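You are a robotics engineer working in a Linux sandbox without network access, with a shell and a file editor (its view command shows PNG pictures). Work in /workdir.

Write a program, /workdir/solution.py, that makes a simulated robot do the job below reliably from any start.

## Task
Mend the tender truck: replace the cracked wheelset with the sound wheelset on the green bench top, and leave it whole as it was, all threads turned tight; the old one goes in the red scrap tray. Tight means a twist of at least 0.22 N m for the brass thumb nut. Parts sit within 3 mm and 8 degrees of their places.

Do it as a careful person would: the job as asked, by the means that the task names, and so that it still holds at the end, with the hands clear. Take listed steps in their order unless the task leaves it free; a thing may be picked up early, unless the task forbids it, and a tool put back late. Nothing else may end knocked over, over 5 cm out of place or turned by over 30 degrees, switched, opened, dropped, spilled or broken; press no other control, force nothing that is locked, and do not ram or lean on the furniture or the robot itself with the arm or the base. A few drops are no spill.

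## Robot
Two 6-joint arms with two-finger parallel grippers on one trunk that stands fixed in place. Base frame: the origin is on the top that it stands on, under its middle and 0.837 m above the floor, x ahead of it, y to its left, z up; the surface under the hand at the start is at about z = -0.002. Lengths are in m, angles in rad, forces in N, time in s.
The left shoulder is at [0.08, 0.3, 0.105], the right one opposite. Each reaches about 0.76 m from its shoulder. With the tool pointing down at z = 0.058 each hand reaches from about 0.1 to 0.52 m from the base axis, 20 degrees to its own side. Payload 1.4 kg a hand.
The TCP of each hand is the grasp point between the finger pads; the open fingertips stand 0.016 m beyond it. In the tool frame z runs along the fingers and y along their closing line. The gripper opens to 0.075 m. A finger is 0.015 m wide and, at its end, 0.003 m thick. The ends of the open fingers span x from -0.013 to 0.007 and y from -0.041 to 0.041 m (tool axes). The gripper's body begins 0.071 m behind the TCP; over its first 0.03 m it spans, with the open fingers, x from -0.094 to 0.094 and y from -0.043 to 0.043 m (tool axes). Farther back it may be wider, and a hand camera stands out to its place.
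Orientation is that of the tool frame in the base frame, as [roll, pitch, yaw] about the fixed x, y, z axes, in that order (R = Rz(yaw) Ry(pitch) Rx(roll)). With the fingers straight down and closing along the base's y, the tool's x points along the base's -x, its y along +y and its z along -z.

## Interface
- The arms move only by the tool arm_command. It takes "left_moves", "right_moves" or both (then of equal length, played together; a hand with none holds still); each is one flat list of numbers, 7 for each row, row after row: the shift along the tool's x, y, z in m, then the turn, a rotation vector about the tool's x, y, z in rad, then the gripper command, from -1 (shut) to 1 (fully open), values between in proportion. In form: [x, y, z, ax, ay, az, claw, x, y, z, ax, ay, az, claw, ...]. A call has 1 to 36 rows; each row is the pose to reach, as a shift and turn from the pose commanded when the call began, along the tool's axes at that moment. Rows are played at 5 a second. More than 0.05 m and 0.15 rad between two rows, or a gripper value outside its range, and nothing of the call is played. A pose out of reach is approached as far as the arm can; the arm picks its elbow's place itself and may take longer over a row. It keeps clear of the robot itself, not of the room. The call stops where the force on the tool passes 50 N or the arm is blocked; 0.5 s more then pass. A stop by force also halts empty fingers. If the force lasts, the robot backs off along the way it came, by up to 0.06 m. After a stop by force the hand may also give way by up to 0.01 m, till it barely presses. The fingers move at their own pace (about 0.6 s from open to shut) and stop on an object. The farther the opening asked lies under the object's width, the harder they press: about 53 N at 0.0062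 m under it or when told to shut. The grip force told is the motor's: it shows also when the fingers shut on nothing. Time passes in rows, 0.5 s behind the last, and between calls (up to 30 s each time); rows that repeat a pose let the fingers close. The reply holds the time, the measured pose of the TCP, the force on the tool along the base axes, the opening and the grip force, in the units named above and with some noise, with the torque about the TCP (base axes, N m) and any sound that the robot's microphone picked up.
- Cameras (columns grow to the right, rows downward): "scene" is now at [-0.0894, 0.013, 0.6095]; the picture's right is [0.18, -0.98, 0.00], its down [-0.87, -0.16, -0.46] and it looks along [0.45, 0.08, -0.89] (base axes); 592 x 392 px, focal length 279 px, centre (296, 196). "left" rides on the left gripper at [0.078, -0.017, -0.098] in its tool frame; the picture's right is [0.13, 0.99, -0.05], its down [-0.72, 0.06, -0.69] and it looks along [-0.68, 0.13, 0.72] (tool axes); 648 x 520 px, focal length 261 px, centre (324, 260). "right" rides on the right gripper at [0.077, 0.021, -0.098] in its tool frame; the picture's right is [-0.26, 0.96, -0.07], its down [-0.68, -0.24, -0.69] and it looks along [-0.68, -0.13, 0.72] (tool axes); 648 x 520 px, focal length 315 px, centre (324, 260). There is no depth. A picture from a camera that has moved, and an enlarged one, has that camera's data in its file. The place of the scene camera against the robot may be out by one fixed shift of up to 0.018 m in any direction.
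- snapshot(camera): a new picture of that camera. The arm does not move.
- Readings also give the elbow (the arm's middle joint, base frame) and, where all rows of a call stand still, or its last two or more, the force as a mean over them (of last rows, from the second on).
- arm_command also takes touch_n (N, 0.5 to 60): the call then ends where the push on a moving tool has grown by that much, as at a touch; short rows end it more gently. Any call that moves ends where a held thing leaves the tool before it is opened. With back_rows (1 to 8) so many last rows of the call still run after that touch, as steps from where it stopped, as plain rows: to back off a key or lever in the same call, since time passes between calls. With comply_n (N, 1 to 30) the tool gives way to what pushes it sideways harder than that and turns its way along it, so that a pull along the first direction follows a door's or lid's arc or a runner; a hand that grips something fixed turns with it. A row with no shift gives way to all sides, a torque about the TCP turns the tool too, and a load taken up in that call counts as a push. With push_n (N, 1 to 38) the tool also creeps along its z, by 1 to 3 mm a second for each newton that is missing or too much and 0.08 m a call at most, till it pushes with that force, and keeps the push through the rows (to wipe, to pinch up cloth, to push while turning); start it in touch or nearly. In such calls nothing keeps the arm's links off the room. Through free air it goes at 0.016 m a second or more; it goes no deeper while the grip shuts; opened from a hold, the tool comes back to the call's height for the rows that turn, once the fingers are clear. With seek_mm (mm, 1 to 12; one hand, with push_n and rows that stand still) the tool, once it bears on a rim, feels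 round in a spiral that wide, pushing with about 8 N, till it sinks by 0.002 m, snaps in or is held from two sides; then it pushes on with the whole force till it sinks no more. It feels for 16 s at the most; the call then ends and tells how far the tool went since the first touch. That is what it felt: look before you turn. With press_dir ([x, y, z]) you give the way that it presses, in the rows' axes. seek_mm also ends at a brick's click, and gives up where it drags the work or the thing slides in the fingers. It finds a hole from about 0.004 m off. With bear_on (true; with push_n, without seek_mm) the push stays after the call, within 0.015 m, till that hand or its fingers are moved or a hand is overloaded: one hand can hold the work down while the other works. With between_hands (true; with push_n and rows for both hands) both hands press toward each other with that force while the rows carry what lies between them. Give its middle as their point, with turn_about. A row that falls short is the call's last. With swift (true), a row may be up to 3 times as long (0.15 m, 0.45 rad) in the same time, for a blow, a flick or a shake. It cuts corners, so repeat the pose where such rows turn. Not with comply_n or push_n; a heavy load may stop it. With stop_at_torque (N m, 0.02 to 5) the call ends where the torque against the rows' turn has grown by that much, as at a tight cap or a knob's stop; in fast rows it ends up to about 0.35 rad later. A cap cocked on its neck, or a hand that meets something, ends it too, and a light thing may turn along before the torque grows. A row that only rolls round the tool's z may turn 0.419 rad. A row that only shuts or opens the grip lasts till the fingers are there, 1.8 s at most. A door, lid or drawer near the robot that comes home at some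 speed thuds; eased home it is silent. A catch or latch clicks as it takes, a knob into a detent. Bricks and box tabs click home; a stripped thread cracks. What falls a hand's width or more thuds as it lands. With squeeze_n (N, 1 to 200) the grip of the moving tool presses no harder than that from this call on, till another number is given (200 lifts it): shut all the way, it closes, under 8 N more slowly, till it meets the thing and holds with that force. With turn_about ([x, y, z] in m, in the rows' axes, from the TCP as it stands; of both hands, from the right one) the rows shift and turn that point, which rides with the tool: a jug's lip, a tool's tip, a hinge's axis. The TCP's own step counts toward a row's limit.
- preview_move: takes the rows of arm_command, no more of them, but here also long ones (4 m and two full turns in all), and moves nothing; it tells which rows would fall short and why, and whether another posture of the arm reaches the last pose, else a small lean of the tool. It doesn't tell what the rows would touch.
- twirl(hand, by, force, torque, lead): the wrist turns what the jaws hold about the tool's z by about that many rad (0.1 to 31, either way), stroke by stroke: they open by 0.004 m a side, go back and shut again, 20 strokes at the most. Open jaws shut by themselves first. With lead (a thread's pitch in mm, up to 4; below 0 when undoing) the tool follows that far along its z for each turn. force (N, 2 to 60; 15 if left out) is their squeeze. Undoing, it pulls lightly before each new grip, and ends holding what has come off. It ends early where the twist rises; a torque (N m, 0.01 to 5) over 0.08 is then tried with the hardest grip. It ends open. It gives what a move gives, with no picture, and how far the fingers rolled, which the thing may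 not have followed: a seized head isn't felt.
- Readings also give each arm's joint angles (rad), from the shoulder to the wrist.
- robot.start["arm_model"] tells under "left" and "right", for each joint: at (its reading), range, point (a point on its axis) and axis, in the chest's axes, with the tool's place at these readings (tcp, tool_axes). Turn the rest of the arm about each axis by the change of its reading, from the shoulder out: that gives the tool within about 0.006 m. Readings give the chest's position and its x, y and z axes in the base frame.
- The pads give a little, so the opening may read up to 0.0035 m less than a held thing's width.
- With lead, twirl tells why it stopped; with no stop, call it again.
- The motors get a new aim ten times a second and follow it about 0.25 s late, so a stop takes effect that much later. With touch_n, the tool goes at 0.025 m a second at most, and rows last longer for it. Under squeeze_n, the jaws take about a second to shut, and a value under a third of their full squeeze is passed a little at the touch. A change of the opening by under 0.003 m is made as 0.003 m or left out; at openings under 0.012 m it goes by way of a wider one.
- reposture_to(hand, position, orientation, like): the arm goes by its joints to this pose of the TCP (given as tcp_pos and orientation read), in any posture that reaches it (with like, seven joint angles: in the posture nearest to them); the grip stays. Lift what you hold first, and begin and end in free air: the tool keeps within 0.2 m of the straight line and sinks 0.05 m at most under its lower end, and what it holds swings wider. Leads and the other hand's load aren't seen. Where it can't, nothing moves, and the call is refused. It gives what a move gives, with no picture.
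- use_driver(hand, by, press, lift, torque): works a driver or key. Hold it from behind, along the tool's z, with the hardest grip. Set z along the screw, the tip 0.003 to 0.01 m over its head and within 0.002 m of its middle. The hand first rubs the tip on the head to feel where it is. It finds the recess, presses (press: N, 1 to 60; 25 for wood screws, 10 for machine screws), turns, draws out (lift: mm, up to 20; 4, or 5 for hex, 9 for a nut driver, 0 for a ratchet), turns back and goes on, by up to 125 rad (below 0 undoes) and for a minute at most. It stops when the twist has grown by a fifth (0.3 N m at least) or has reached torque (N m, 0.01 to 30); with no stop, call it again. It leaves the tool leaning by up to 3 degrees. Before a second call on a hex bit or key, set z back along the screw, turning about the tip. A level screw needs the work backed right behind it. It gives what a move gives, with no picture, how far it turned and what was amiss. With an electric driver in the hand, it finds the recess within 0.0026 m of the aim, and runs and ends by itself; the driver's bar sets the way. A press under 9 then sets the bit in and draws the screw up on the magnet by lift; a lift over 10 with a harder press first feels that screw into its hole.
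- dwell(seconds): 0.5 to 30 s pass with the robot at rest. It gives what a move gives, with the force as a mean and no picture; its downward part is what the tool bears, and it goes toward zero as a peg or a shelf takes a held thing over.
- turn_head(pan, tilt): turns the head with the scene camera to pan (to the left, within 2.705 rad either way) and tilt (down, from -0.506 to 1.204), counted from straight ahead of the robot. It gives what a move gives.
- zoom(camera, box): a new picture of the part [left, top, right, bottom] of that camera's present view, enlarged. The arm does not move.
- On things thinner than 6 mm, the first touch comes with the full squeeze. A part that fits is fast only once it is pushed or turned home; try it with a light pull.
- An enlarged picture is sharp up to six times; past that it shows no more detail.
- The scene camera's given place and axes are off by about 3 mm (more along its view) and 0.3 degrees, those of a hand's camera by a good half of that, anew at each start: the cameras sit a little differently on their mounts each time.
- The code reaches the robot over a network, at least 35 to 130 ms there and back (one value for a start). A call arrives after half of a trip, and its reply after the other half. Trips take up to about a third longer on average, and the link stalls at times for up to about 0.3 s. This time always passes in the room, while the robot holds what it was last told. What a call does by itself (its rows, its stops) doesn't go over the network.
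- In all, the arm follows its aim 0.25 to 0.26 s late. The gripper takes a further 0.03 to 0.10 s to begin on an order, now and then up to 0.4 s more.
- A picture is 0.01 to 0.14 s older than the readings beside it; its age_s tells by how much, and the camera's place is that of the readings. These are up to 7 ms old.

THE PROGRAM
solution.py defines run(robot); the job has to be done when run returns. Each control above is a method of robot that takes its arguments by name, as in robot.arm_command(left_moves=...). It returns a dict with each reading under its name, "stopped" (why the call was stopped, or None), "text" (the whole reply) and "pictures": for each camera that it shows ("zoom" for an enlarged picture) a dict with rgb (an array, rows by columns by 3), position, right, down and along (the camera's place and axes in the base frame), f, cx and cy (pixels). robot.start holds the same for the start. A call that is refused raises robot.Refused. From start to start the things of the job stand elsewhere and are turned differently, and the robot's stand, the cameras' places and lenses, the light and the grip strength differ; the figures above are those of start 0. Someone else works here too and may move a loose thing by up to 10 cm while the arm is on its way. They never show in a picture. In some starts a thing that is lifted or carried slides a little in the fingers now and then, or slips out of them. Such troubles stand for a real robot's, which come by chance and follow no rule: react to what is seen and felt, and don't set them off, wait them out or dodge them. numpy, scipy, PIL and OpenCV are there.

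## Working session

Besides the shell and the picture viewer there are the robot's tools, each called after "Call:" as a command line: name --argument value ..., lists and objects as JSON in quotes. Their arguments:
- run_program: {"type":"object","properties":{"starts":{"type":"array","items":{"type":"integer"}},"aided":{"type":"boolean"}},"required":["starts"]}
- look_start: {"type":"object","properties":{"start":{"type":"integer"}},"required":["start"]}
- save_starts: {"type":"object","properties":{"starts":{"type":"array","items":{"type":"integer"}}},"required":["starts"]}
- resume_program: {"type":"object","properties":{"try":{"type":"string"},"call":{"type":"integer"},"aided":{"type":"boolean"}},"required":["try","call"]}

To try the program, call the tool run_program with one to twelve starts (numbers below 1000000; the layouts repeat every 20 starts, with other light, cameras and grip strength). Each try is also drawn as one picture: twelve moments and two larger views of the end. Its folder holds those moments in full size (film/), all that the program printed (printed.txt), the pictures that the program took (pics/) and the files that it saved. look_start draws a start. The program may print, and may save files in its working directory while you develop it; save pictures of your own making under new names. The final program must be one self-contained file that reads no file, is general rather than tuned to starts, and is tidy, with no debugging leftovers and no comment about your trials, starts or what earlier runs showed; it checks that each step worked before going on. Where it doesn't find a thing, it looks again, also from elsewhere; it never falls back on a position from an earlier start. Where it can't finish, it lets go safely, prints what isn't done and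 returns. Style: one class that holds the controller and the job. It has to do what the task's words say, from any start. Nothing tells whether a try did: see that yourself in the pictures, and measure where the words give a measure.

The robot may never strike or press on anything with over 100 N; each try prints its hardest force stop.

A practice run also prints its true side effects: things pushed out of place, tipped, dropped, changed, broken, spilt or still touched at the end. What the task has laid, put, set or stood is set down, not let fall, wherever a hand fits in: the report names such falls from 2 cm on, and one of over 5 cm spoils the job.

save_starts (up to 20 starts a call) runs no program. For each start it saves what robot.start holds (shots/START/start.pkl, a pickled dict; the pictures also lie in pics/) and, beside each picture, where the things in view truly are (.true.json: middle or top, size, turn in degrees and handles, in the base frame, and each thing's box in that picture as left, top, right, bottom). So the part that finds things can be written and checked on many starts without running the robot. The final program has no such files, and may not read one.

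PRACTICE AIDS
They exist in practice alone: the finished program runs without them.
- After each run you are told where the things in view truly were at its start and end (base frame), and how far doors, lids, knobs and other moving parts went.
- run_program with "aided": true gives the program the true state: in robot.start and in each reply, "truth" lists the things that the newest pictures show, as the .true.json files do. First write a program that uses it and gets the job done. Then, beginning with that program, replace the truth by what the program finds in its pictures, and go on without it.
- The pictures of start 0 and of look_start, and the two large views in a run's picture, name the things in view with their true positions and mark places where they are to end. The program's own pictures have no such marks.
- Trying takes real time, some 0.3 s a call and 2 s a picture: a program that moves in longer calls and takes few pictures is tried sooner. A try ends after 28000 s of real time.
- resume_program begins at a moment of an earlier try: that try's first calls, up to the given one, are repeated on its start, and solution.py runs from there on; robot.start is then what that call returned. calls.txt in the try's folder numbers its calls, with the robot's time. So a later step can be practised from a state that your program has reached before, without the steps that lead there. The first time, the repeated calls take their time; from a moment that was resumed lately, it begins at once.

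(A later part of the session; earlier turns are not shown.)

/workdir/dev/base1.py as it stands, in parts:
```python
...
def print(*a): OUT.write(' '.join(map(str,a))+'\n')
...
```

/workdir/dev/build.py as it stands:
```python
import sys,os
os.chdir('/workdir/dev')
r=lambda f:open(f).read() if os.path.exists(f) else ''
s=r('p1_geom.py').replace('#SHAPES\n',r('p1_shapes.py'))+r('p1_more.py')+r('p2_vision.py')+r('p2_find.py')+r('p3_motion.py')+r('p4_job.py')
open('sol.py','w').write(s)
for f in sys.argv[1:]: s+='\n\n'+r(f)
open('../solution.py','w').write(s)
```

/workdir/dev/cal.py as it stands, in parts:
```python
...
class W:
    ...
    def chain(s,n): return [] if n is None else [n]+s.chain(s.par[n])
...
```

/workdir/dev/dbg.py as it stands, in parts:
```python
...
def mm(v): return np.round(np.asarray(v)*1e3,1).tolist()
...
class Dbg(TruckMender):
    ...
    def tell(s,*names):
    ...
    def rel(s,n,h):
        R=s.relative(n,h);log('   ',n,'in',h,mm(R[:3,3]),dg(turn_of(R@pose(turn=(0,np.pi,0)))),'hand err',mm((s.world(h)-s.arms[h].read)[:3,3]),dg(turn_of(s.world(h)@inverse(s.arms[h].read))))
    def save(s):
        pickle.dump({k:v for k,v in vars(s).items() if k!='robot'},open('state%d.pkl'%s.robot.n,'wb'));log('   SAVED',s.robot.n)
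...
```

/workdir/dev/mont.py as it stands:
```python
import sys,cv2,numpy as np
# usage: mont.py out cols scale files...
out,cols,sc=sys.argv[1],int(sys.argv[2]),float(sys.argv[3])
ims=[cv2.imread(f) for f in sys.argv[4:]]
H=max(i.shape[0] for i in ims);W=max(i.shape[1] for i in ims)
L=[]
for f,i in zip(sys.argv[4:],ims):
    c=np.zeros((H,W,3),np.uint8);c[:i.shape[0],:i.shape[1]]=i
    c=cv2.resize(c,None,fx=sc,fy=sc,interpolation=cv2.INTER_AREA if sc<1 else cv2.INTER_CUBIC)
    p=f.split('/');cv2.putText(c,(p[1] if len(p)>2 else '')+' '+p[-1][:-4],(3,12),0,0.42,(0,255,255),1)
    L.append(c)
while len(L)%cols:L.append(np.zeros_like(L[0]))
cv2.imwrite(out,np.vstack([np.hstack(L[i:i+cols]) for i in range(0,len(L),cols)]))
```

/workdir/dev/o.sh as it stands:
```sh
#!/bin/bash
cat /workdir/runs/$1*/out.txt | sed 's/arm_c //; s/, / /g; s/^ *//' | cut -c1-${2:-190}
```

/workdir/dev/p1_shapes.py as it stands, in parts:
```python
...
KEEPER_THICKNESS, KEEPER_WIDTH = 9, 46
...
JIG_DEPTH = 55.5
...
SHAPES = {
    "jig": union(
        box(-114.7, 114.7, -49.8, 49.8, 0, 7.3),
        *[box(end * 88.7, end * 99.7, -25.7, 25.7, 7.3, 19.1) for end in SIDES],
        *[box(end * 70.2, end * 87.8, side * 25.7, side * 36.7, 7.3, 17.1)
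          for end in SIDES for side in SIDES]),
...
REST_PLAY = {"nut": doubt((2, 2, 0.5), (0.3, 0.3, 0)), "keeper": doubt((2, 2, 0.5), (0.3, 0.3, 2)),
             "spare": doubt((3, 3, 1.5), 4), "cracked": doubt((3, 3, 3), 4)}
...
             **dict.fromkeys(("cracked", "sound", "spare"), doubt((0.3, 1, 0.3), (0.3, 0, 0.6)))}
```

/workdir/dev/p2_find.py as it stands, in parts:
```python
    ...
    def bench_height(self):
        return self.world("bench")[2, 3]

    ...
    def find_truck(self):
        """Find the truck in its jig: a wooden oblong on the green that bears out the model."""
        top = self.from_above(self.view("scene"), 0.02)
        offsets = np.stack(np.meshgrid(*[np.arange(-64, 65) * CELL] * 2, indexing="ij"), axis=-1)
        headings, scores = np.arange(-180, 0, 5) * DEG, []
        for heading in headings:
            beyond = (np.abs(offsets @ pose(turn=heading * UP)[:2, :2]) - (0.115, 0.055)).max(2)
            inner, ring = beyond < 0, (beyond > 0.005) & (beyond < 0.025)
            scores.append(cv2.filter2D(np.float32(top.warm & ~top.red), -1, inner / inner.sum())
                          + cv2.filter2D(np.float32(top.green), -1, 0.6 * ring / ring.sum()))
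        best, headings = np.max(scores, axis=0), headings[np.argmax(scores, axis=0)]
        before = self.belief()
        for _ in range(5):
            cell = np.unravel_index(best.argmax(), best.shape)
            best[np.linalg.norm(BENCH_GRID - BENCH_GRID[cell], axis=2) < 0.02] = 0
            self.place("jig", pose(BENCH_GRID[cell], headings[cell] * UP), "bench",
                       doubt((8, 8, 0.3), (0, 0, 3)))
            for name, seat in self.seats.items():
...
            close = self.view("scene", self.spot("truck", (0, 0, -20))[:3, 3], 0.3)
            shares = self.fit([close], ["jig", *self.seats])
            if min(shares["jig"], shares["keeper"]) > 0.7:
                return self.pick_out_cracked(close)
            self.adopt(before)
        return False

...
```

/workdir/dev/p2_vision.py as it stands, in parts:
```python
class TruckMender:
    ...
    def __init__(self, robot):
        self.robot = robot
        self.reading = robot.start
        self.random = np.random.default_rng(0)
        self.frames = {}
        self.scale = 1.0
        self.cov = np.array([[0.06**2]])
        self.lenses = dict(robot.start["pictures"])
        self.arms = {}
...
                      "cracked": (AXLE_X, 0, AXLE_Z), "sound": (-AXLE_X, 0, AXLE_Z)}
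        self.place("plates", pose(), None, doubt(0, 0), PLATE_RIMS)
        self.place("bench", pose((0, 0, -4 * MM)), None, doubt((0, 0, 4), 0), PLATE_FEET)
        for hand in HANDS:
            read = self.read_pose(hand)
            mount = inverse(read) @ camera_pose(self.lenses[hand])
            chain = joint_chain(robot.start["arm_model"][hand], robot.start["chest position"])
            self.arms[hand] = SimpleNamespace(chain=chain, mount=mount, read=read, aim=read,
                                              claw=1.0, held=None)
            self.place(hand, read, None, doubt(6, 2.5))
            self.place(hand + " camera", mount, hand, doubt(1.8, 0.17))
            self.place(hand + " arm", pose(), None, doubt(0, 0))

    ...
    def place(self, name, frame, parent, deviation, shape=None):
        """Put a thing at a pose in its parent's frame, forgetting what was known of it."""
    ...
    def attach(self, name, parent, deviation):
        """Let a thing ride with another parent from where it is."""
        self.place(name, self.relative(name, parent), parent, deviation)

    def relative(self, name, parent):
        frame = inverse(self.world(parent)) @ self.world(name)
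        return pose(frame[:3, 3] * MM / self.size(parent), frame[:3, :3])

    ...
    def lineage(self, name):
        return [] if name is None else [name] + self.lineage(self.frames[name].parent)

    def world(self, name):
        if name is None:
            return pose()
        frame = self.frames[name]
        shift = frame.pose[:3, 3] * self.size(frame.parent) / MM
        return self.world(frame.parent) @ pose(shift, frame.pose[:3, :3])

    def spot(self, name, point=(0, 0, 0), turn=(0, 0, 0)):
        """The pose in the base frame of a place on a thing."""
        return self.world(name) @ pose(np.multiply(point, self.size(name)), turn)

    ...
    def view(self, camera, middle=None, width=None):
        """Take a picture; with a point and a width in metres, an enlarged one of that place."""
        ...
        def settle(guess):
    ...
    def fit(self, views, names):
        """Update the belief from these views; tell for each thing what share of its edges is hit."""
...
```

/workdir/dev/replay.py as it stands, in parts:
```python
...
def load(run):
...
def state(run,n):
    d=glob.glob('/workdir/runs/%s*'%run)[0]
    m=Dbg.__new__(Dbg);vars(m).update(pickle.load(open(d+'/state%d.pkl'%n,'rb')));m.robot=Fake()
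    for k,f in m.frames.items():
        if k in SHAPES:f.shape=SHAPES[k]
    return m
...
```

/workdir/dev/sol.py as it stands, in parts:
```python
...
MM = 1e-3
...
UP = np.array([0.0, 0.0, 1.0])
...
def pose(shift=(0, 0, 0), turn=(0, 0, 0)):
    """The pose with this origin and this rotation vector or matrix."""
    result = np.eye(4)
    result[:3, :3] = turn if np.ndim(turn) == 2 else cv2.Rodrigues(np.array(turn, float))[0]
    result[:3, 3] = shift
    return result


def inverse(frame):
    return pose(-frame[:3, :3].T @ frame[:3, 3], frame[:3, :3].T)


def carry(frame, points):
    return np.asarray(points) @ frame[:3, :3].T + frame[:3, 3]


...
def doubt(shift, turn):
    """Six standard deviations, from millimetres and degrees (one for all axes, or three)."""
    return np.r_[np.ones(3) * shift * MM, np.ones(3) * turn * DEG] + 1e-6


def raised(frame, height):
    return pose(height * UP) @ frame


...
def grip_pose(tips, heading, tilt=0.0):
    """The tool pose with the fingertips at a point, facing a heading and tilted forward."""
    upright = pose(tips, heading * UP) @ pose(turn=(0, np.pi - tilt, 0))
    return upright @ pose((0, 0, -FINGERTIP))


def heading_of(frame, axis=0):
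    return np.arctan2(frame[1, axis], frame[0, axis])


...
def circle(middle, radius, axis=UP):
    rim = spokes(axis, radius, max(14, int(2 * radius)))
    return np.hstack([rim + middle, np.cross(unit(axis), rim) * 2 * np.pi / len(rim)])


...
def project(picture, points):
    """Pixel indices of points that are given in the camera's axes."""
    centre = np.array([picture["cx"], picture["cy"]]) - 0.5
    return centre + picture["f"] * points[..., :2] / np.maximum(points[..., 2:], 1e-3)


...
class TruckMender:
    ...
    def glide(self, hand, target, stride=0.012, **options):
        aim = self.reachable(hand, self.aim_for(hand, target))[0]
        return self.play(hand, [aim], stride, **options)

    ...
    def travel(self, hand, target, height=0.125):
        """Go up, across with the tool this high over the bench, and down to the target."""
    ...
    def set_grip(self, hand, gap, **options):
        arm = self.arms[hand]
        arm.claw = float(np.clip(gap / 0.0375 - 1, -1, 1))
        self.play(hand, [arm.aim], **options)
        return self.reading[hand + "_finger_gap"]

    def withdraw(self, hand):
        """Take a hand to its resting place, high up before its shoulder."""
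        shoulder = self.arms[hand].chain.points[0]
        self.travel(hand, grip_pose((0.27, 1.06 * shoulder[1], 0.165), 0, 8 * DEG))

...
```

View /tmp/a.png

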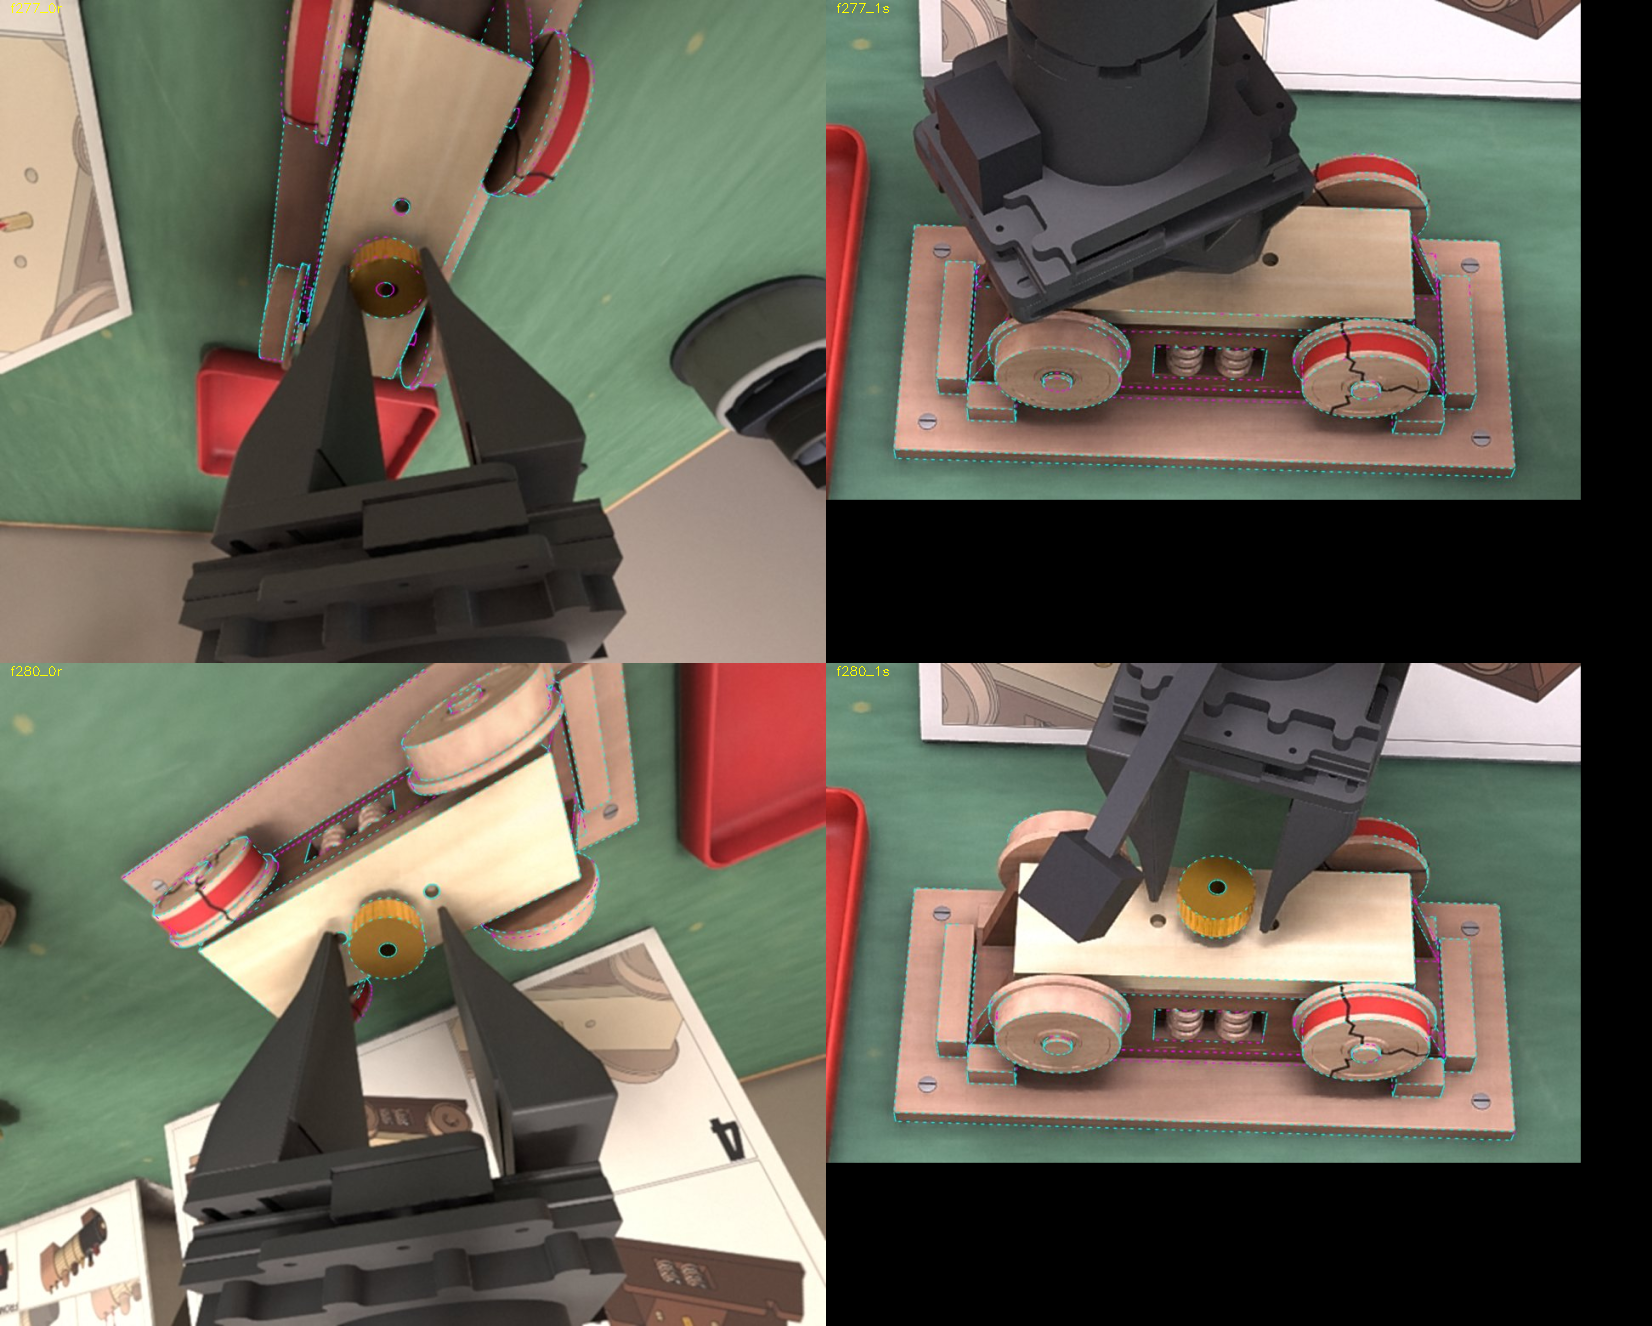

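```bash
cd /workdir/dev
cat > p4_job.py <<'E'

    # ------------------------------------------------------------ handling parts

    def look(self, hand, where):
        """Fit the truck or a loose part, and what the hand holds, to new pictures of two cameras."""
        root = "jig" if "jig" in self.lineage(where) else where
        names = [name for name in self.frames
                 if name in SHAPES and {root, hand} & set(self.lineage(name))]
        for name in names:
            frame = self.frames[name]
            if frame.parent in ("jig", "truck"):
                self.place(name, pose(np.multiply(self.seats[name], MM)), frame.parent, SEAT_PLAY[name])
            elif name != "jig":
                self.place(name, frame.pose, frame.parent,
                           HELD_PLAY if frame.parent == hand else REST_PLAY[name])
        middle = self.spot(where, (0, 0, -10))[:3, 3]
        return self.fit([self.view("scene", middle, 0.27), self.view(hand)], names)
E
python3 - <<'E'
s=open('p1_shapes.py').read()
s=s.replace('''SEAT_PLAY = {"nut": doubt((0.2, 0.2, 0.7), (0.3, 0.3, 0)), "keeper": doubt(0.2, (0.1, 0.1, 0.4)),
''','''HELD_PLAY = doubt(1, 1.5)
SEAT_PLAY = {"truck": doubt((0.5, 0.7, 0.3), (0.4, 0.1, 0.3)),
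             "nut": doubt((0.2, 0.2, 0.7), (0.3, 0.3, 0)), "keeper": doubt(0.2, (0.1, 0.1, 0.5)),
''')
open('p1_shapes.py','w').write(s)
s=open('p2_vision.py').read()
s=s.replace('''self.seats = {"nut": (0, 0, KEEPER_THICKNESS), "keeper": (0, 0, 0),
''','''self.seats = {"truck": (0, 0, JIG_DEPTH), "nut": (0, 0, KEEPER_THICKNESS), "keeper": (0, 0, 0),
''')
open('p2_vision.py','w').write(s)
s=open('p2_find.py').read()
s=s.replace('''            self.place("truck", pose(JIG_DEPTH * MM * UP), "jig", doubt((0.3, 0.4, 0.1), (0, 0, 0.2)))
''','').replace('''self.place(name, pose(np.multiply(seat, MM)), "truck", SEAT_PLAY[name])''','''parent = "jig" if name == "truck" else "truck"
                self.place(name, pose(np.multiply(seat, MM)), parent, SEAT_PLAY[name])''').replace('["jig", "truck", *self.seats]','["jig", *self.seats]')
open('p2_find.py','w').write(s)
E
cat > x4.py <<'E'
RESUME=('009_start1',280)
def trial(m):
    old=pickle.load(open('/workdir/runs/008_start1/state28.pkl','rb'));h='right';a=m.arms[h]
    H=m.world(h);m.frames,m.cov,m.scale=old['frames'],old['cov'],old['scale'];m.place(h,H,None,doubt(2,1))
    for n,f in m.frames.items():
        if n in SHAPES:f.shape=SHAPES[n]
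    m.seats['truck']=(0,0,JIG_DEPTH);m.seats['nut']=(0,0,15.5)
    p=m.world('nut')[:3,3];v=p-a.chain.points[0];hd=np.arctan2(v[1],v[0])-1
    def look(n,w='truck'):
        m.look(h,w);m.rel(n,h);m.tell(n)
    def take(n):
        m.set_grip(h,0);m.attach(n,h,doubt(1,1));look(n)
    def park(n,xy,hd,gap):
        R=m.relative(n,h);z={'nut':3,'keeper':1.5}[n]*MM
        T=grip_pose((*xy,m.bench_height()+z),hd)
        m.travel(h,raised(T,.012));look(n,n)
        m.glide(h,raised(T,-.008),.002,touch_n=3);look(n,n)
        m.set_grip(h,gap);m.attach(n,'bench',doubt(1,1));m.glide(h,raised(T,.04));look(n,n)
    look('nut');m.settle(h,grip_pose(m.spot('nut',(0,0,3))[:3,3],hd));look('nut');take('nut')
    m.glide(h,raised(m.world(h),.008),.003);look('nut')
    m.glide(h,raised(m.world(h),.012),.005);look('nut')
    m.glide(h,raised(m.world(h),.012),.005);look('nut');m.view(h,m.spot('truck',(0,0,19))[:3,3],.06)
    park('nut',(.16,-.1),hd+.5,.04);m.save()
    T=lambda:grip_pose(m.spot('keeper',(0,0,1.5))[:3,3],heading_of(m.world('keeper'))+np.pi)
    a.claw=.7;m.travel(h,raised(T(),.04));look('keeper');m.view(h,m.spot('truck',(0,0,15))[:3,3],.06)
    m.settle(h,raised(T(),.012),.002);look('keeper');m.settle(h,T());look('keeper');take('keeper')
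    m.glide(h,raised(m.world(h),.010),.003);look('keeper')
    m.glide(h,raised(m.world(h),.016),.003);look('keeper')
    park('keeper',(.16,.02),np.pi/2,.064);m.save()
    a.claw=1
    for d,z,y in((0,.05,0),(-.9,.05,0),(-1.7,.05,0),(-1.7,.04,-.05),(.7,.05,0)):
        m.travel(h,grip_pose(m.spot('truck')[:3,3]+(0,y,z),np.pi/2+d));m.look(h,'truck');m.view(h,m.spot('truck',(0,0,5))[:3,3],.12)
    m.withdraw(h);m.view('scene');m.fit([m.view('scene',p,.26)],['jig','truck','cracked','sound']);m.view('scene',m.spot('truck')[:3,3],.1);m.save()
E
python3 build.py dbg.py x4.py
```

```text
(no output)
```

Call:
resume_program --try "009_start1" --call 280 --aided true

```text
start 1: the program ran to its end; ended at 359 s after 90 calls; force stops 0; side effects: none; picture: runs/010_start1/film.png
truly, at the start (base frame, m): sound wheelset middle [0.285, 0.011, 0.046], turned -92.0 degrees; sound wheelset middle [0.177, -0.231, 0.024], turned -71.0 degrees; maple keeper plate middle [0.283, -0.043, 0.055], turned -92.0 degrees; brass thumb nut middle [0.283, -0.043, 0.067], turned -92.0 degrees; cracked wheelset middle [0.281, -0.096, 0.046], turned -92.0 degrees; red scrap tray top [0.294, 0.16, -0.001], turned -93.0 degrees; tender truck leaflet middle [0.499, -0.14, 0.122], turned -93.0 degrees; round smokebox front middle [0.288, -0.427, 0.016], turned -80.0 degrees; red scrap tray middle [0.294, 0.16, 0.008], turned -93.0 degrees; notched wheelset holder middle [0.178, -0.231, 0.012], turned -71.0 degrees; walnut tender truck middle [0.283, -0.043, 0.036], turned -92.0 degrees; brass bell middle [0.161, -0.466, 0.02], turned -92.0 degrees; tall oak dome middle [0.159, -0.517, 0.024], turned -92.0 degrees; long dowel-hole holder middle [0.158, -0.539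, 0.003], turned -92.0 degrees; red headlamp middle [0.157, -0.568, 0.019], turned -2.0 degrees; banded locomotive boiler middle [0.284, -0.655, 0.047], turned -92.0 degrees
truly, at the end (base frame, m): sound wheelset middle [0.285, 0.01, 0.046], turned -92.0 degrees; sound wheelset middle [0.177, -0.231, 0.024], turned -71.0 degrees; maple keeper plate middle [0.16, 0.015, 0.0], turned -90.0 degrees; brass thumb nut middle [0.163, -0.103, 0.003], turned -161.0 degrees; cracked wheelset middle [0.284, -0.096, 0.046], turned -92.0 degrees; red scrap tray top [0.294, 0.16, -0.001], turned -93.0 degrees; notched wheelset holder middle [0.178, -0.231, 0.012], turned -71.0 degrees; round smokebox front middle [0.288, -0.427, 0.016], turned -80.0 degrees; red scrap tray middle [0.294, 0.16, 0.008], turned -93.0 degrees; tender truck leaflet middle [0.499, -0.14, 0.122], turned -93.0 degrees; walnut tender truck middle [0.284, -0.043, 0.036], turned -92.0 degrees; banded locomotive boiler middle [0.284, -0.655, 0.047], turned -92.0 degrees
```

```bash
cd /workdir/runs/010_start1; ../../dev/o.sh 010 150| grep -v "r n1 " | tail -75; ls pics/*.png | tail -18 | tr '\n' ' '; python3 ../../dev/mont.py /tmp/a.png 3 1 $(ls pics/*zoom.png | tail -11 | sed -n '1p;3p;5p;7p;10p;11p')
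```

```text
294 290s r n4 aim[281.4 -34.5 97.8]  at [281.4 -35.3 96.2] F [-1.7 -1.2 -0.8] Tz 0.01 gap 24.6 49.6 q [1.22 0.88]  
fit@296 scene+right jig=0.86 truck=0.61 nut=0.88 keeper=0.92 cracked=0.77 sound=0.75 s=0.9818
nut in right [0.8 0.1 20.4] [0.3 0.1 83.8] hand err [1.5 -7.7 -0.5] [-2.4 1.1 -2.1]
nut in truck [-0.0 0.2 21.3] [-0.6 -0.1 -0.1] | true [0.283 -0.043 0.079] 170.0 0 err [-1.0 0.1 3.8]
297 292s r n3 aim[281.3 -35.4 108.3]  at [281.3 -35.9 105.0] F [0.0 -0.4 -1.5] Tz 0.02 gap 24.6 49.8 q [1.26 0.88]  
fit@299 scene+right jig=0.87 truck=0.61 nut=0.84 keeper=0.92 cracked=0.77 sound=0.77 s=0.9818
nut in right [0.7 0.1 20.6] [0.3 0.2 83.8] hand err [1.5 -7.4 -0.3] [-2.4 1.1 -2.1]
nut in truck [0.2 0.2 29.9] [-0.7 -0.1 -0.1] | true [0.283 -0.043 0.088] 170.0 0 err [-1.0 -0.2 3.2]
300 294s r n2 aim[281.1 -35.9 116.8]  at [281.3 -35.5 115.3] F [-1.9 -1.2 -1.4] Tz 0.01 gap 24.6 49.6 q [1.3 0.88]  
fit@302 scene+right jig=0.86 truck=0.62 nut=0.80 keeper=0.90 cracked=0.77 sound=0.78 s=0.9817
nut in right [0.5 0.0 20.9] [0.3 0.2 83.8] hand err [1.9 -7.3 -0.5] [-2.4 1.1 -2.2]
nut in truck [0.0 0.8 39.8] [-0.7 -0.1 -0.1] | true [0.283 -0.043 0.098] 170.0 0 err [-0.5 0.0 3.1]
304 298s r n11 aim[158.1 -92.7 31.6]  at [159.1 -90.4 33.6] F [-0.4 0.6 1.1] Tz -0.07 gap 24.6 50.0 q [0.9 0.62]  
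fit@306 scene+right nut=0.92 s=0.9817
nut in right [0.3 -0.1 20.9] [-0.2 -0.4 83.8] hand err [3.4 -11.0 0.6] [-2.6 -0.3 -2.2]
nut in truck [64.0 -119.8 -41.7] [1.5 -0.3 28.9] | true [0.163 -0.101 0.016] -161.0 1 err [-1.0 -0.3 4.2]
307 300s r n11 aim[156.6 -89.0 10.4] {'touch_n': 3} at [158.2 -90.4 23.2] F [2.0 0.4 1.0] Tz 0.02 gap 24.6 50.0 q [0.86 0.62] stopped in row 7 (right 
fit@309 scene+right nut=0.94 s=0.9817
nut in right [0.2 -0.1 21.0] [-0.4 -0.8 83.8] hand err [3.6 -11.0 0.7] [-2.6 -0.3 -2.2]
nut in truck [64.6 -119.8 -51.9] [1.7 -0.4 28.9] | true [0.163 -0.103 0.006] -161.0 1 err [-1.0 1.1 4.2]
311 303s r n3 aim[156.4 -89.0 58.4]  at [155.2 -90.5 56.1] F [-0.4 -0.3 -1.9] Tz -0.05 gap 39.7 0.0 q [1.02 0.61]  
fit@313 scene+right nut=0.88 s=0.9817
nut in right [-3.3 -3.1 55.7] [-1.3 -2.6 83.9] hand err [2.4 -9.2 2.4] [-2.5 -0.1 -2.1]
nut in truck [64.4 -121.2 -51.9] [1.5 -0.3 28.8] | true [0.163 -0.103 0.003] -161.0 0 err [-2.2 1.3 7.2]
SAVED 313
314 308s r n18 aim[279.4 -33.9 109.7]  at [278.9 -34.6 111.5] F [0.2 2.8 1.4] Tz -0.01 gap 63.5 0.0 q [1.31 -0.62]  
fit@316 scene+right jig=0.91 truck=0.61 keeper=0.90 cracked=0.70 sound=0.76 s=0.9817
keeper in right [-0.5 -4.7 56.7] [0.4 -2.4 179.6] hand err [-0.4 -9.3 -0.4] [-2.6 0.8 -2.0]
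keeper in truck [0.1 -0.2 -0.1] [0.0 0.0 -0.1] | true [0.284 -0.043 0.055] -92.0 0 err [-2.1 0.0 4.0]
318 310s r n3 aim[282.3 -33.7 84.5]  at [281.8 -34.2 84.4] F [0.1 0.1 0.7] Tz -0.02 gap 63.5 0.2 q [1.2 -0.63]  
fit@320 scene+right jig=0.92 truck=0.56 keeper=0.88 cracked=0.70 sound=0.74 s=0.9817
keeper in right [-0.5 -1.2 30.1] [0.5 -2.1 179.6] hand err [-0.4 -9.6 0.0] [-2.6 0.9 -2.0]
keeper in truck [0.1 -0.1 -0.1] [-0.0 0.0 -0.0] | true [0.284 -0.043 0.055] -92.0 0 err [-2.0 0.0 3.9]
321 312s r n2 aim[282.4 -33.4 71.9]  at [282.6 -33.4 73.0] F [-0.9 0.0 0.1] Tz -0.03 gap 63.5 0.1 q [1.16 -0.63]  
fit@327 scene+right jig=0.91 truck=0.54 keeper=0.90 cracked=0.70 sound=0.53 s=0.9817
keeper in right [0.0 0.2 17.3] [0.3 -1.7 179.6] hand err [0.2 -9.8 0.2] [-2.7 1.0 -2.2]
keeper in truck [0.1 -0.1 -0.1] [0.0 -0.0 -0.2] | true [0.284 -0.043 0.055] -92.0 0 err [-2.0 0.0 4.0]
fit@330 scene+right jig=0.92 truck=0.59 keeper=0.92 cracked=0.71 sound=0.77 s=0.9817
keeper in right [0.3 0.0 17.1] [0.5 -1.1 179.8] hand err [0.3 -10.0 0.1] [-2.8 0.9 -2.2]
keeper in truck [0.2 0.1 0.3] [-0.5 -0.2 -0.3] | true [0.284 -0.043 0.056] -92.0 0 err [-1.6 0.0 3.3]
331 320s r n3 aim[282.4 -32.7 82.0]  at [281.3 -33.1 78.1] F [-3.5 -4.9 -2.1] Tz 0.04 gap 44.7 49.5 q [1.19 -0.64]  
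fit@333 scene+right jig=0.92 truck=0.61 keeper=0.89 cracked=0.71 sound=0.77 s=0.9817
keeper in right [0.2 -0.0 17.1] [0.1 -1.2 179.8] hand err [0.1 -9.6 -0.1] [-2.9 0.7 -2.2]
keeper in truck [0.1 -1.0 7.2] [-0.8 -0.2 -0.1] | true [0.283 -0.043 0.062] -92.0 1 err [-1.6 0.1 4.0]
334 322s r n5 aim[281.7 -33.0 94.7]  at [281.4 -33.3 93.3] F [2.9 2.0 -0.3] Tz 0.03 gap 44.7 50.0 q [1.25 -0.64]  
fit@336 scene+right jig=0.90 truck=0.55 keeper=0.93 cracked=0.71 sound=0.75 s=0.9817
keeper in right [0.3 -0.1 17.2] [0.7 -0.8 179.9] hand err [0.0 -9.3 -0.2] [-2.8 0.7 -2.1]
keeper in truck [0.4 -0.7 21.9] [-1.6 -0.5 -0.2] | true [0.283 -0.043 0.077] -92.0 1 err [-1.6 -0.2 3.6]
337 327s r n15 aim[160.0 29.3 29.7]  at [157.8 29.7 32.0] F [-1.1 -3.1 -0.2] Tz -0.01 gap 44.7 50.3 q [1.0 -0.3]  
fit@339 scene+right keeper=0.97 s=0.9817
keeper in right [0.2 -0.1 17.1] [0.5 -1.1 179.9] hand err [4.9 -13.9 0.6] [-2.8 0.4 -2.1]
keeper in truck [-55.4 -123.6 -39.0] [-0.0 0.1 2.0] | true [0.165 0.016 0.014] -90.0 1 err [-2.1 -0.4 6.2]
340 328s r n11 aim[155.1 33.9 9.0] {'touch_n': 3} at [157.6 28.6 29.2] F [0.3 0.5 0.6] Tz -0.02 gap 44.7 50.1 q [0.99 -0.3] stopped in row 3 (right ha
fit@342 scene+right keeper=0.97 s=0.9817
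keeper in right [0.2 -0.1 17.1] [0.5 -1.1 179.9] hand err [4.8 -13.8 0.0] [-2.8 0.2 -2.0]
keeper in truck [-54.3 -123.7 -42.7] [0.0 -0.2 2.0] | true [0.164 0.015 0.011] -90.0 1 err [-1.3 -0.5 5.7]
344 331s r n3 aim[155.2 33.8 57.5]  at [156.5 31.9 55.1] F [-0.1 -3.0 -2.3] Tz 0.03 gap 63.8 0.1 q [1.1 -0.29]  
fit@346 scene+right keeper=0.85 s=0.9815
keeper in right [4.1 3.8 52.5] [0.6 1.7 -179.9] hand err [2.7 -12.1 8.7] [-3.1 0.8 -2.2]
keeper in truck [-54.8 -131.8 -43.5] [0.0 -0.3 1.5] | true [0.16 0.015 0.0] -90.0 0 err [-5.2 0.3 15.9]
SAVED 346
347 335s r n13 aim[279.3 -30.7 112.1]  at [281.2 -30.0 111.9] F [2.2 2.5 2.3] Tz -0.01 gap 74.8 0.0 q [1.31 -0.66]  
fit@349 scene+right jig=0.90 truck=0.55 cracked=0.77 sound=0.77 s=0.9815
351 338s r n10 aim[281.7 -33.5 120.9]  at [283.7 -32.6 123.9] F [1.0 1.5 1.1] Tz 0.06 gap 74.8 0.0 q [1.35 0.14]  
fit@353 scene+right jig=0.91 truck=0.61 cracked=0.69 sound=0.78 s=0.9815
355 342s r n10 aim[281.2 -35.0 120.6]  at [281.9 -34.2 120.9] F [0.7 0.7 1.0] Tz 0.06 gap 74.8 0.0 q [1.32 0.86]  
fit@357 scene+right jig=0.86 truck=0.60 cracked=0.70 sound=0.73 s=0.9815
359 345s r n4 aim[280.4 -85.3 111.2]  at [280.1 -83.3 111.1] F [1.0 1.6 2.9] Tz 0.01 gap 74.8 0.0 q [1.24 0.77]  
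fit@361 scene+right jig=0.89 truck=0.58 cracked=0.78 sound=0.79 s=0.9815
363 351s r n23 aim[281.8 -36.6 120.6]  at [282.9 -36.9 124.1] F [0.3 -0.5 0.9] Tz -0.01 gap 74.8 0.1 q [1.3 -1.3]  
fit@365 scene+right jig=0.87 truck=0.59 cracked=0.74 sound=0.77 s=0.9815
367 358s r n27 aim[267.1 -305.4 182.1]  at [270.3 -305.5 183.1] F [2.6 0.4 1.5] Tz 0.02 gap 74.8 0.0 q [1.43 -0.09]  
fit@369 scene jig=0.92 truck=0.61 cracked=0.81 sound=0.77 s=0.9814
SAVED 370
real 85 s
pics/388_zoom.png pics/389_right.png pics/390_zoom.png pics/392_zoom.png pics/393_right.png pics/394_zoom.png pics/396_zoom.png pics/397_right.png pics/398_zoom.png pics/400_zoom.png pics/401_right.png pics/402_zoom.png pics/404_zoom.png pics/405_right.png pics/406_zoom.png pics/409_scene.png pics/410_zoom.png pics/411_zoom.png 
```

View /tmp/a.png

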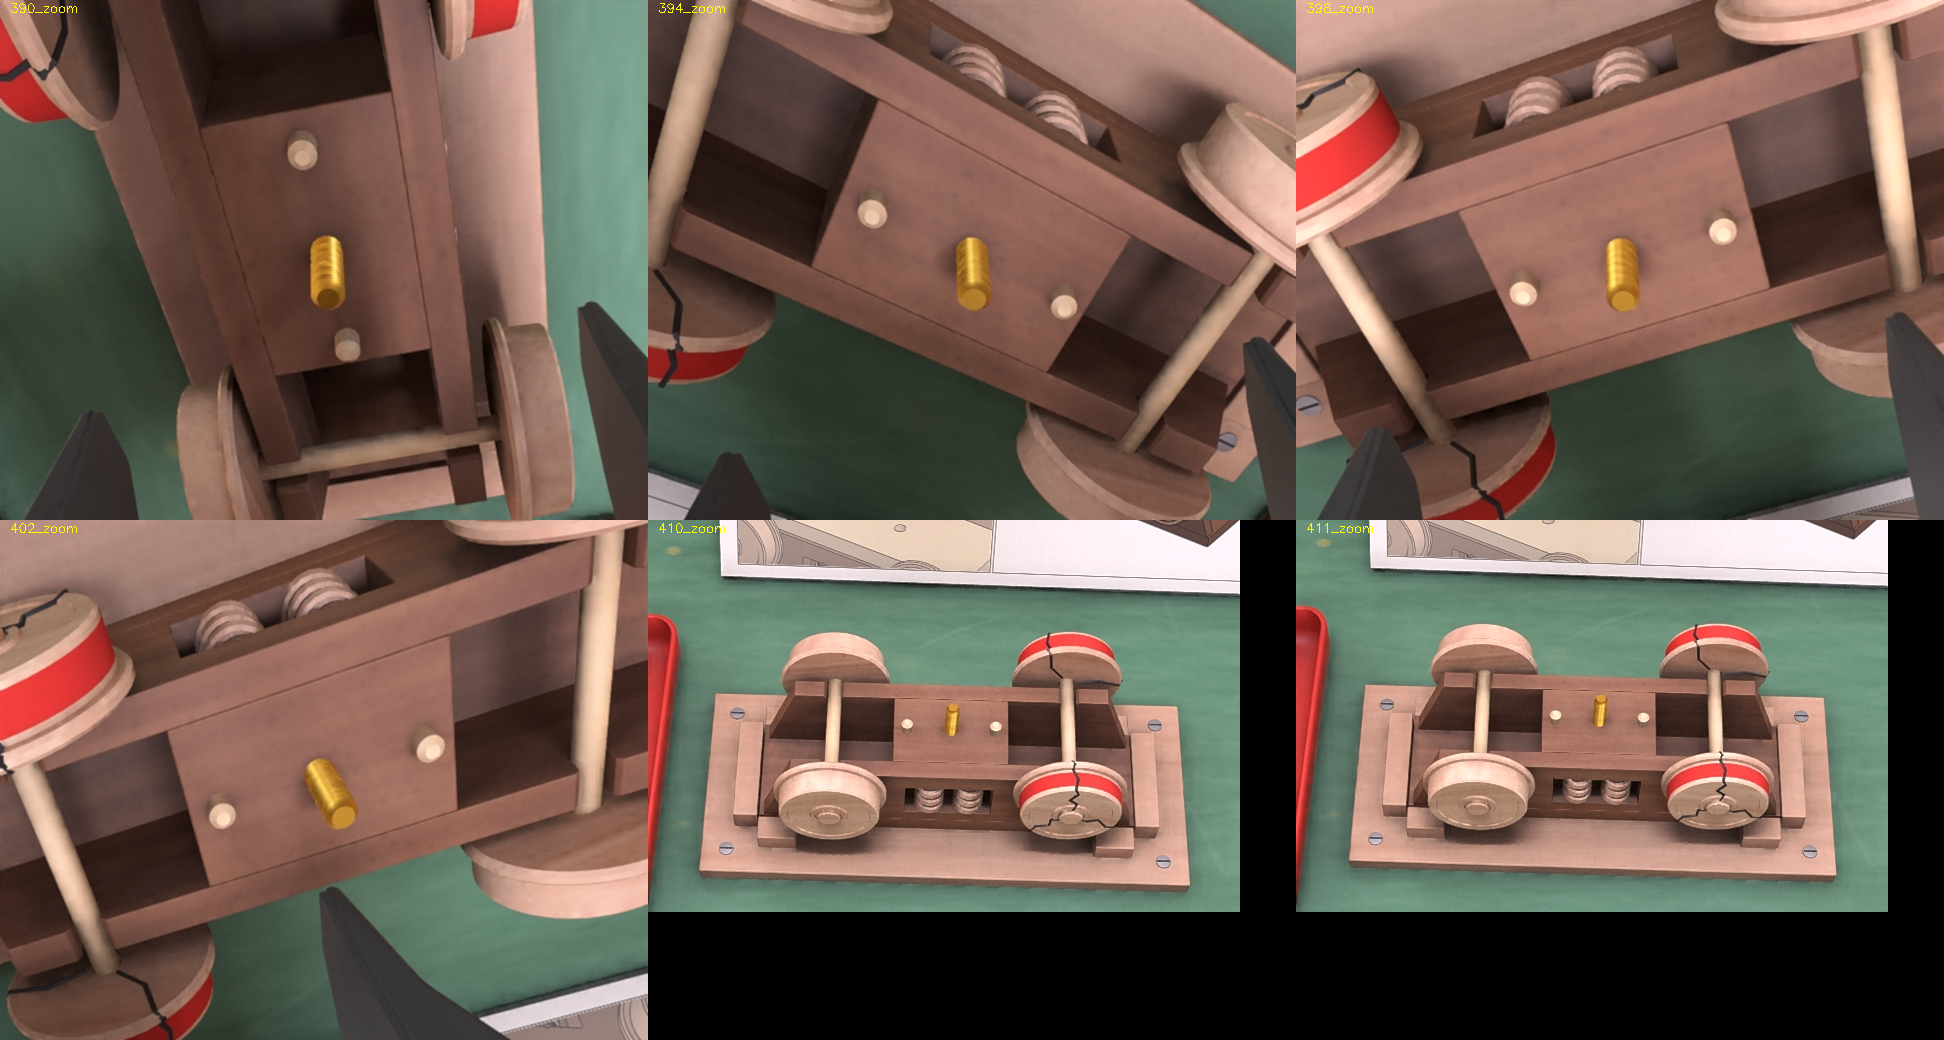

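```bash
cd /workdir/dev
cat > t5.py <<'E'
exec(open('replay.py').read())
T=load('010');last=None
for i,(n,a,r) in enumerate(T):
    for t in r.get('truth') or []:
        if 'cracked' in t['name']:
            c=(t['centre'],t['yaw'],t['tilt'])
            if c!=last:print(i+280,c)
            last=c
print([ (i+280,list(r['pictures'].values())[0].get('file')) for i,(n,a,r) in enumerate(T) if r['pictures']][-3:])
E
OMP_NUM_THREADS=1 python3 t5.py; ls ../runs/010_start1/pics | head -8; cat cal4.py; sed -n 1,140p cal.py | head -90
```

```text
280 ([0.281, -0.097, 0.046], -92.0, 11)
307 ([0.283, -0.096, 0.047], -93.0, 10)
310 ([0.284, -0.096, 0.046], -92.0, 11)
[(368, '/workdir/runs/010_start1/pics/406_zoom.png'), (369, '/workdir/runs/010_start1/pics/409_scene.png'), (370, '/workdir/runs/010_start1/pics/410_zoom.png')]
316_zoom.json
316_zoom.png
317_zoom.json
317_zoom.png
318_right.json
318_right.png
326_zoom.json
326_zoom.png
from cal import *
G,Ws=pickle.load(open('cal3.pkl','rb'))
G.update(fr=25,fy0=29,kh=9,fy1=32,hubr=5,huby=44,sb=88)
for w in Ws:
    w.T['truck']=pose();S=shapes(G,1)
    for h in HANDS:
        Ps=[P for P in w.pics[1:] if P['hand']==h];E=[]
        for P in Ps:
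            r=P['read'];P['Tr']=Tr=pose(r[h+'_tcp_pos'],Rotation.from_euler('xyz',r[h+'_orientation']).as_matrix())
            Tt=w.T[P['cam']]@inverse(camT(P['pic']))@Tr;E.append(np.r_[Tt[:3,3]-Tr[:3,3],turn_of(Tt@inverse(Tr))])
        e=np.median(E,0)
        for P in Ps:
            Tr=P['Tr'];Tt=pose(turn=e[3:])@Tr;Tt[:3,3]=Tr[:3,3]+e[:3];w.T[P['cam']]=Tt@inverse(Tr)@camT(P['pic'])
            w.search(S,P,P['cam'],[1.5,1.5,1.5,.1,.1,.2],1.5);w.refine(S,P,P['cam'],[1,1,1,.3,.3,.3],(1.5,1,1))
free='kw kh dx dr nr nh nhr fr fy0 fy1 tr ty hubr huby sw si st sb sz dz dl jl jw jh e0 e1 ew eh b0 b1 bx0 bx1 bh wx wz0 wz1'.split()
bundle(Ws,G,shapes,free,[1,1,1,.8,.8,.7,.7,.7])
for w in Ws:
    print(w.s0,w.scale,[ (n,(w.T[n][:3,3]*1e3).round(2).tolist()) for n in('truck','keeper','nut','w1','w2')],np.round([P['q'] for P in w.pics],2).tolist())
    for h in HANDS:
        A=[];b=[];c=[]
        for P in w.pics[1:]:
            if P['hand']!=h:continue
            Tr=P['Tr'];Tt=w.T[P['cam']]@inverse(camT(P['pic']))@Tr
            A.append(np.c_[np.eye(3),Tr[:3,:3]]);b.append((Tt[:3,3]-Tr[:3,3])*1e3);c.append(turn_of(Tt@inverse(Tr))/DEG)
        A=np.vstack(A)
        for y in(np.hstack(b),np.hstack(c)):
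            x=np.linalg.solve(A.T@A+.01*np.eye(6),A.T@y);print(h,x.round(1),'res',(y-A@x).reshape(-1,3).std(0).round(2),abs(y-A@x).max().round(2))
pickle.dump((G,Ws),open('cal4.pkl','wb'))
# radial distortion check
R=[]
for w in Ws:
    S=shapes(G,1)
    for P in w.pics[1:]:
        o=w.outline(S,P);r,wt=w.match(P,o,1);c=o.uv-[324,260];R.append(np.c_[np.linalg.norm(c,axis=1),(unit(c)*o.n).sum(1),r,wt])
R=np.vstack(R)
print([round(float((lambda q:(q[:,1]*q[:,2]*q[:,3]).sum()/(q[:,1]**2*q[:,3]).sum())(R[(R[:,0]//50==k)])),2) for k in range(7)],np.sqrt((R[:,2]**2*R[:,3]).sum()/R[:,3].sum()))
# batch calibration of the parts' geometry (dev only)
import pickle,sys,json
from p1_old import *
def camT(p):
    return pose(p['position'],Rotation.from_matrix(np.c_[p['right'],p['down'],p['along']]).as_matrix())
class W:
    def __init__(s): s.T={};s.par={};s.sig={};s.T0={};s.scale=1.0;s.shape={};s.scaled=set();s.pics=[];s.ssig=0.003
    def add(s,n,T,par,sig,shape=None,scaled=True):
        s.T[n]=T.copy();s.T0[n]=T.copy();s.par[n]=par;s.sig[n]=np.r_[np.array(sig[:3])*MM,np.array(sig[3:])*DEG]
        if shape: s.shape[n]=shape
        if shape and scaled: s.scaled.add(n)
    def world(s,n):
        if n is None: return np.eye(4)
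        T=s.T[n].copy()
        if s.par[n] in s.scaled: T[:3,3]*=s.scale
        return s.world(s.par[n])@T
    def k(s,n): return MM*(s.scale if n in s.scaled else 1)
    def chain(s,n): return [] if n is None else [n]+s.chain(s.par[n])
    def pts(s,S,cam,names):
        C=s.world(cam);X=[];D=[];own=[]
        for i,n in enumerate(names):
            T=s.world(n);k=s.k(n);e=edges_seen_from(S[s.shape[n]],carry(inverse(T),C[:3,3])/k)*k
            X.append(carry(T,e[:,:3]));D.append(e[:,3:]@T[:3,:3].T);own+=[i]*len(e)
        return np.vstack(X),np.vstack(D),np.array(own)
    def outline(s,S,P):
        cam,pic,names=P['cam'],P['pic'],P['names']
        C=s.world(cam);X,D,own=s.pts(S,cam,names)
        L=carry(inverse(C),X);uv=project(pic,L);t=project(pic,carry(inverse(C),X+D*0.01))-uv
        H,Wd=pic['rgb'].shape[:2];ln=np.linalg.norm(t,axis=1)*100
        ok=(L[:,2]>0.02)&(uv>4).all(1)&(uv<[Wd-5,H-5]).all(1)&(ln>0.2)
        i=np.flatnonzero(ok)
        for n in names:
            Ti=inverse(s.world(n));k=s.k(n)
            i=i[~hidden_by(S[s.shape[n]],carry(Ti,X[i])/k,carry(Ti,C[:3,3])/k,-0.2)]
        if P.get('mask') is not None:
            q=np.round(uv[i]).astype(int);i=i[~P['mask'][q[:,1],q[:,0]]]
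        return SimpleNamespace(i=i,X=X[i],L=L[i],uv=uv[i],n=unit(t[i])[:,::-1]*[1,-1],w=np.minimum(ln[i]/5,1),own=own[i],ln=ln[i],N=len(X))
    def jac(s,P,o,n):
        C=s.world(P['cam']);f=P['pic']['f'];L=o.L
        g=(np.c_[n,-(n*L[:,:2]).sum(1)/L[:,2]]*f/L[:,2:])@C[:3,:3].T
        J={};Js=np.zeros(len(L))
        def blk(a):
            T=s.world(a);return np.c_[g@T[:3,:3],np.cross(o.X-T[:3,3],g)@T[:3,:3]]
        for a in s.chain(P['cam']): J[a]=-blk(a)
        for j,nm in enumerate(P['names']):
            m=o.own==j
            for a in s.chain(nm): J[a]=J.get(a,0)+blk(a)*m[:,None]
            if nm in s.scaled:
                root=[a for a in s.chain(nm) if a in s.scaled][-1]
                Js+=m*((o.X-s.world(root)[:3,3])*g).sum(1)
        return J,Js,g
    def match(s,P,o,sig):
        off,st=edge_peaks(P['pic']['rgb'].astype(np.float32),o.uv,o.n,int(3*sig+1))
        sc=st/(1+(off/sig)**2)**2;b=sc.argmax(1);r=np.arange(len(b))
        return off[r,b],sc[r,b]*o.w*(unrivalled(o.uv,o.n,o.ln,off[r,b]) if sig<2 else 1)
    def search(s,S,P,frame,sig,spread=5,n=6000):
        sig=np.r_[np.array(sig[:3])*MM,np.array(sig[3:])*DEG]
        o=s.outline(S,P);J=np.stack([s.jac(P,o,np.tile(e,(len(o.i),1)))[0][frame] for e in np.eye(2)],1)
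        k=max(1,len(o.i)//300);maps=edge_maps(P['pic']['rgb'].astype(np.float32),spread)
        rng=np.random.default_rng(0);d=rng.normal(size=(n,6))*sig
        for f in(0.35,0.15,0):
            sc=edge_support(maps,o.uv[::k]+np.einsum('nij,hj->hni',J[::k],d),o.n[::k],o.w[::k])
            top=d[np.argsort(-sc)[:10]];d=np.vstack([top,np.repeat(top,150,0)+rng.normal(size=(1500,6))*sig*f])
        s.T[frame]=s.T[frame]@pose(top[0,:3],top[0,3:]);return sc.max()
    def refine(s,S,P,frame,sig,steps=(5,4,3,2,1.5,1)):
        sig=np.r_[np.array(sig[:3])*MM,np.array(sig[3:])*DEG]
        for sg in steps:
            o=s.outline(S,P);J=s.jac(P,o,o.n)[0][frame];r,w=s.match(P,o,sg)
            d=np.linalg.solve((J.T*w)@J/sg**2+np.diag(sig**-2.),(J.T*w)@r/sg**2)
            s.T[frame]=s.T[frame]@pose(d[:3],d[3:])
        return w.sum()/o.w.sum()
    def draw(s,S,P,z=2,box=None):
        o=s.outline(S,P);r,w=s.match(P,o,1.0)
        im=cv2.resize(P['pic']['rgb'][...,::-1],None,fx=z,fy=z,interpolation=cv2.INTER_CUBIC)
        for u,n,a in zip(o.uv,o.n,w/o.w):
            t=n[::-1]*[1,-1]*1.2
            p,q=[tuple(np.round(((u+k*t+.5)*z-.5)*16).astype(int).tolist()) for k in(-1,1)]
            cv2.line(im,p,q,(255,255,0) if a>0.4 else (255,0,255),1,cv2.LINE_AA,4)
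        return im
def bundle(Ws,G,shapes,free,sigs,gsig=2.0):
    for sg in sigs:
        ng=len(free);HG=np.eye(ng)/gsig**2;bG=np.zeros(ng);keep=[];tot=[0,0]
        for w in Ws:
            S=shapes(G,w.scale);Sd=[shapes({**G,k:G[k]+1e-3},w.scale) for k in free]
            ix={n:1+6*i for i,n in enumerate(w.T)};N=1+6*len(ix)
            H=np.zeros((N+ng,N+ng));b=np.zeros(N+ng)
            H[0,0]=w.ssig**-2;b[0]=np.log(w.s0/w.scale)*H[0,0]
            for n,i in ix.items():
                E=inverse(w.T[n])@w.T0[n];H[i:i+6,i:i+6]+=np.diag(w.sig[n]**-2.);b[i:i+6]+=np.r_[E[:3,3],turn_of(E)]*w.sig[n]**-2.
            for P in w.pics:
```

```bash
cd /workdir/dev; sed -i "s/^    k=0$/    k=0 if os.path.exists(d+'\/pics\/000_scene.png') else len(tape[0][2]['pictures'])/" replay.py
cat > t5.py <<'E'
exec(open('replay.py').read())
T=load('010');m=state('010',313);ims=[]
for n in (305,308):
    v=view(m,T,n,280);im=cv2.resize(v.picture['rgb'][...,::-1],None,fx=1.6,fy=1.6,interpolation=cv2.INTER_CUBIC)
    g=m.reading['right_finger_gap']*500
    for P in [(6,g,16),(-6,g,16),(-30,g,-15),(-72,g,-58),(-72,g+26,-58),(7,g+26,-56),(-92,45,-69),(2,45,-69),(-92,45,-100),(-92,-45,-100)]:
        u=project(v.picture,carry(inverse(m.world(v.eye))@m.world('right'),np.array(P)*MM));cv2.circle(im,tuple((u*1.6).astype(int).tolist()),3,(0,255,255),-1)
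    ims.append(im)
cv2.imwrite('/tmp/a.png',np.hstack(ims))
E
OMP_NUM_THREADS=1 python3 t5.py
```

```text
(no output)
```

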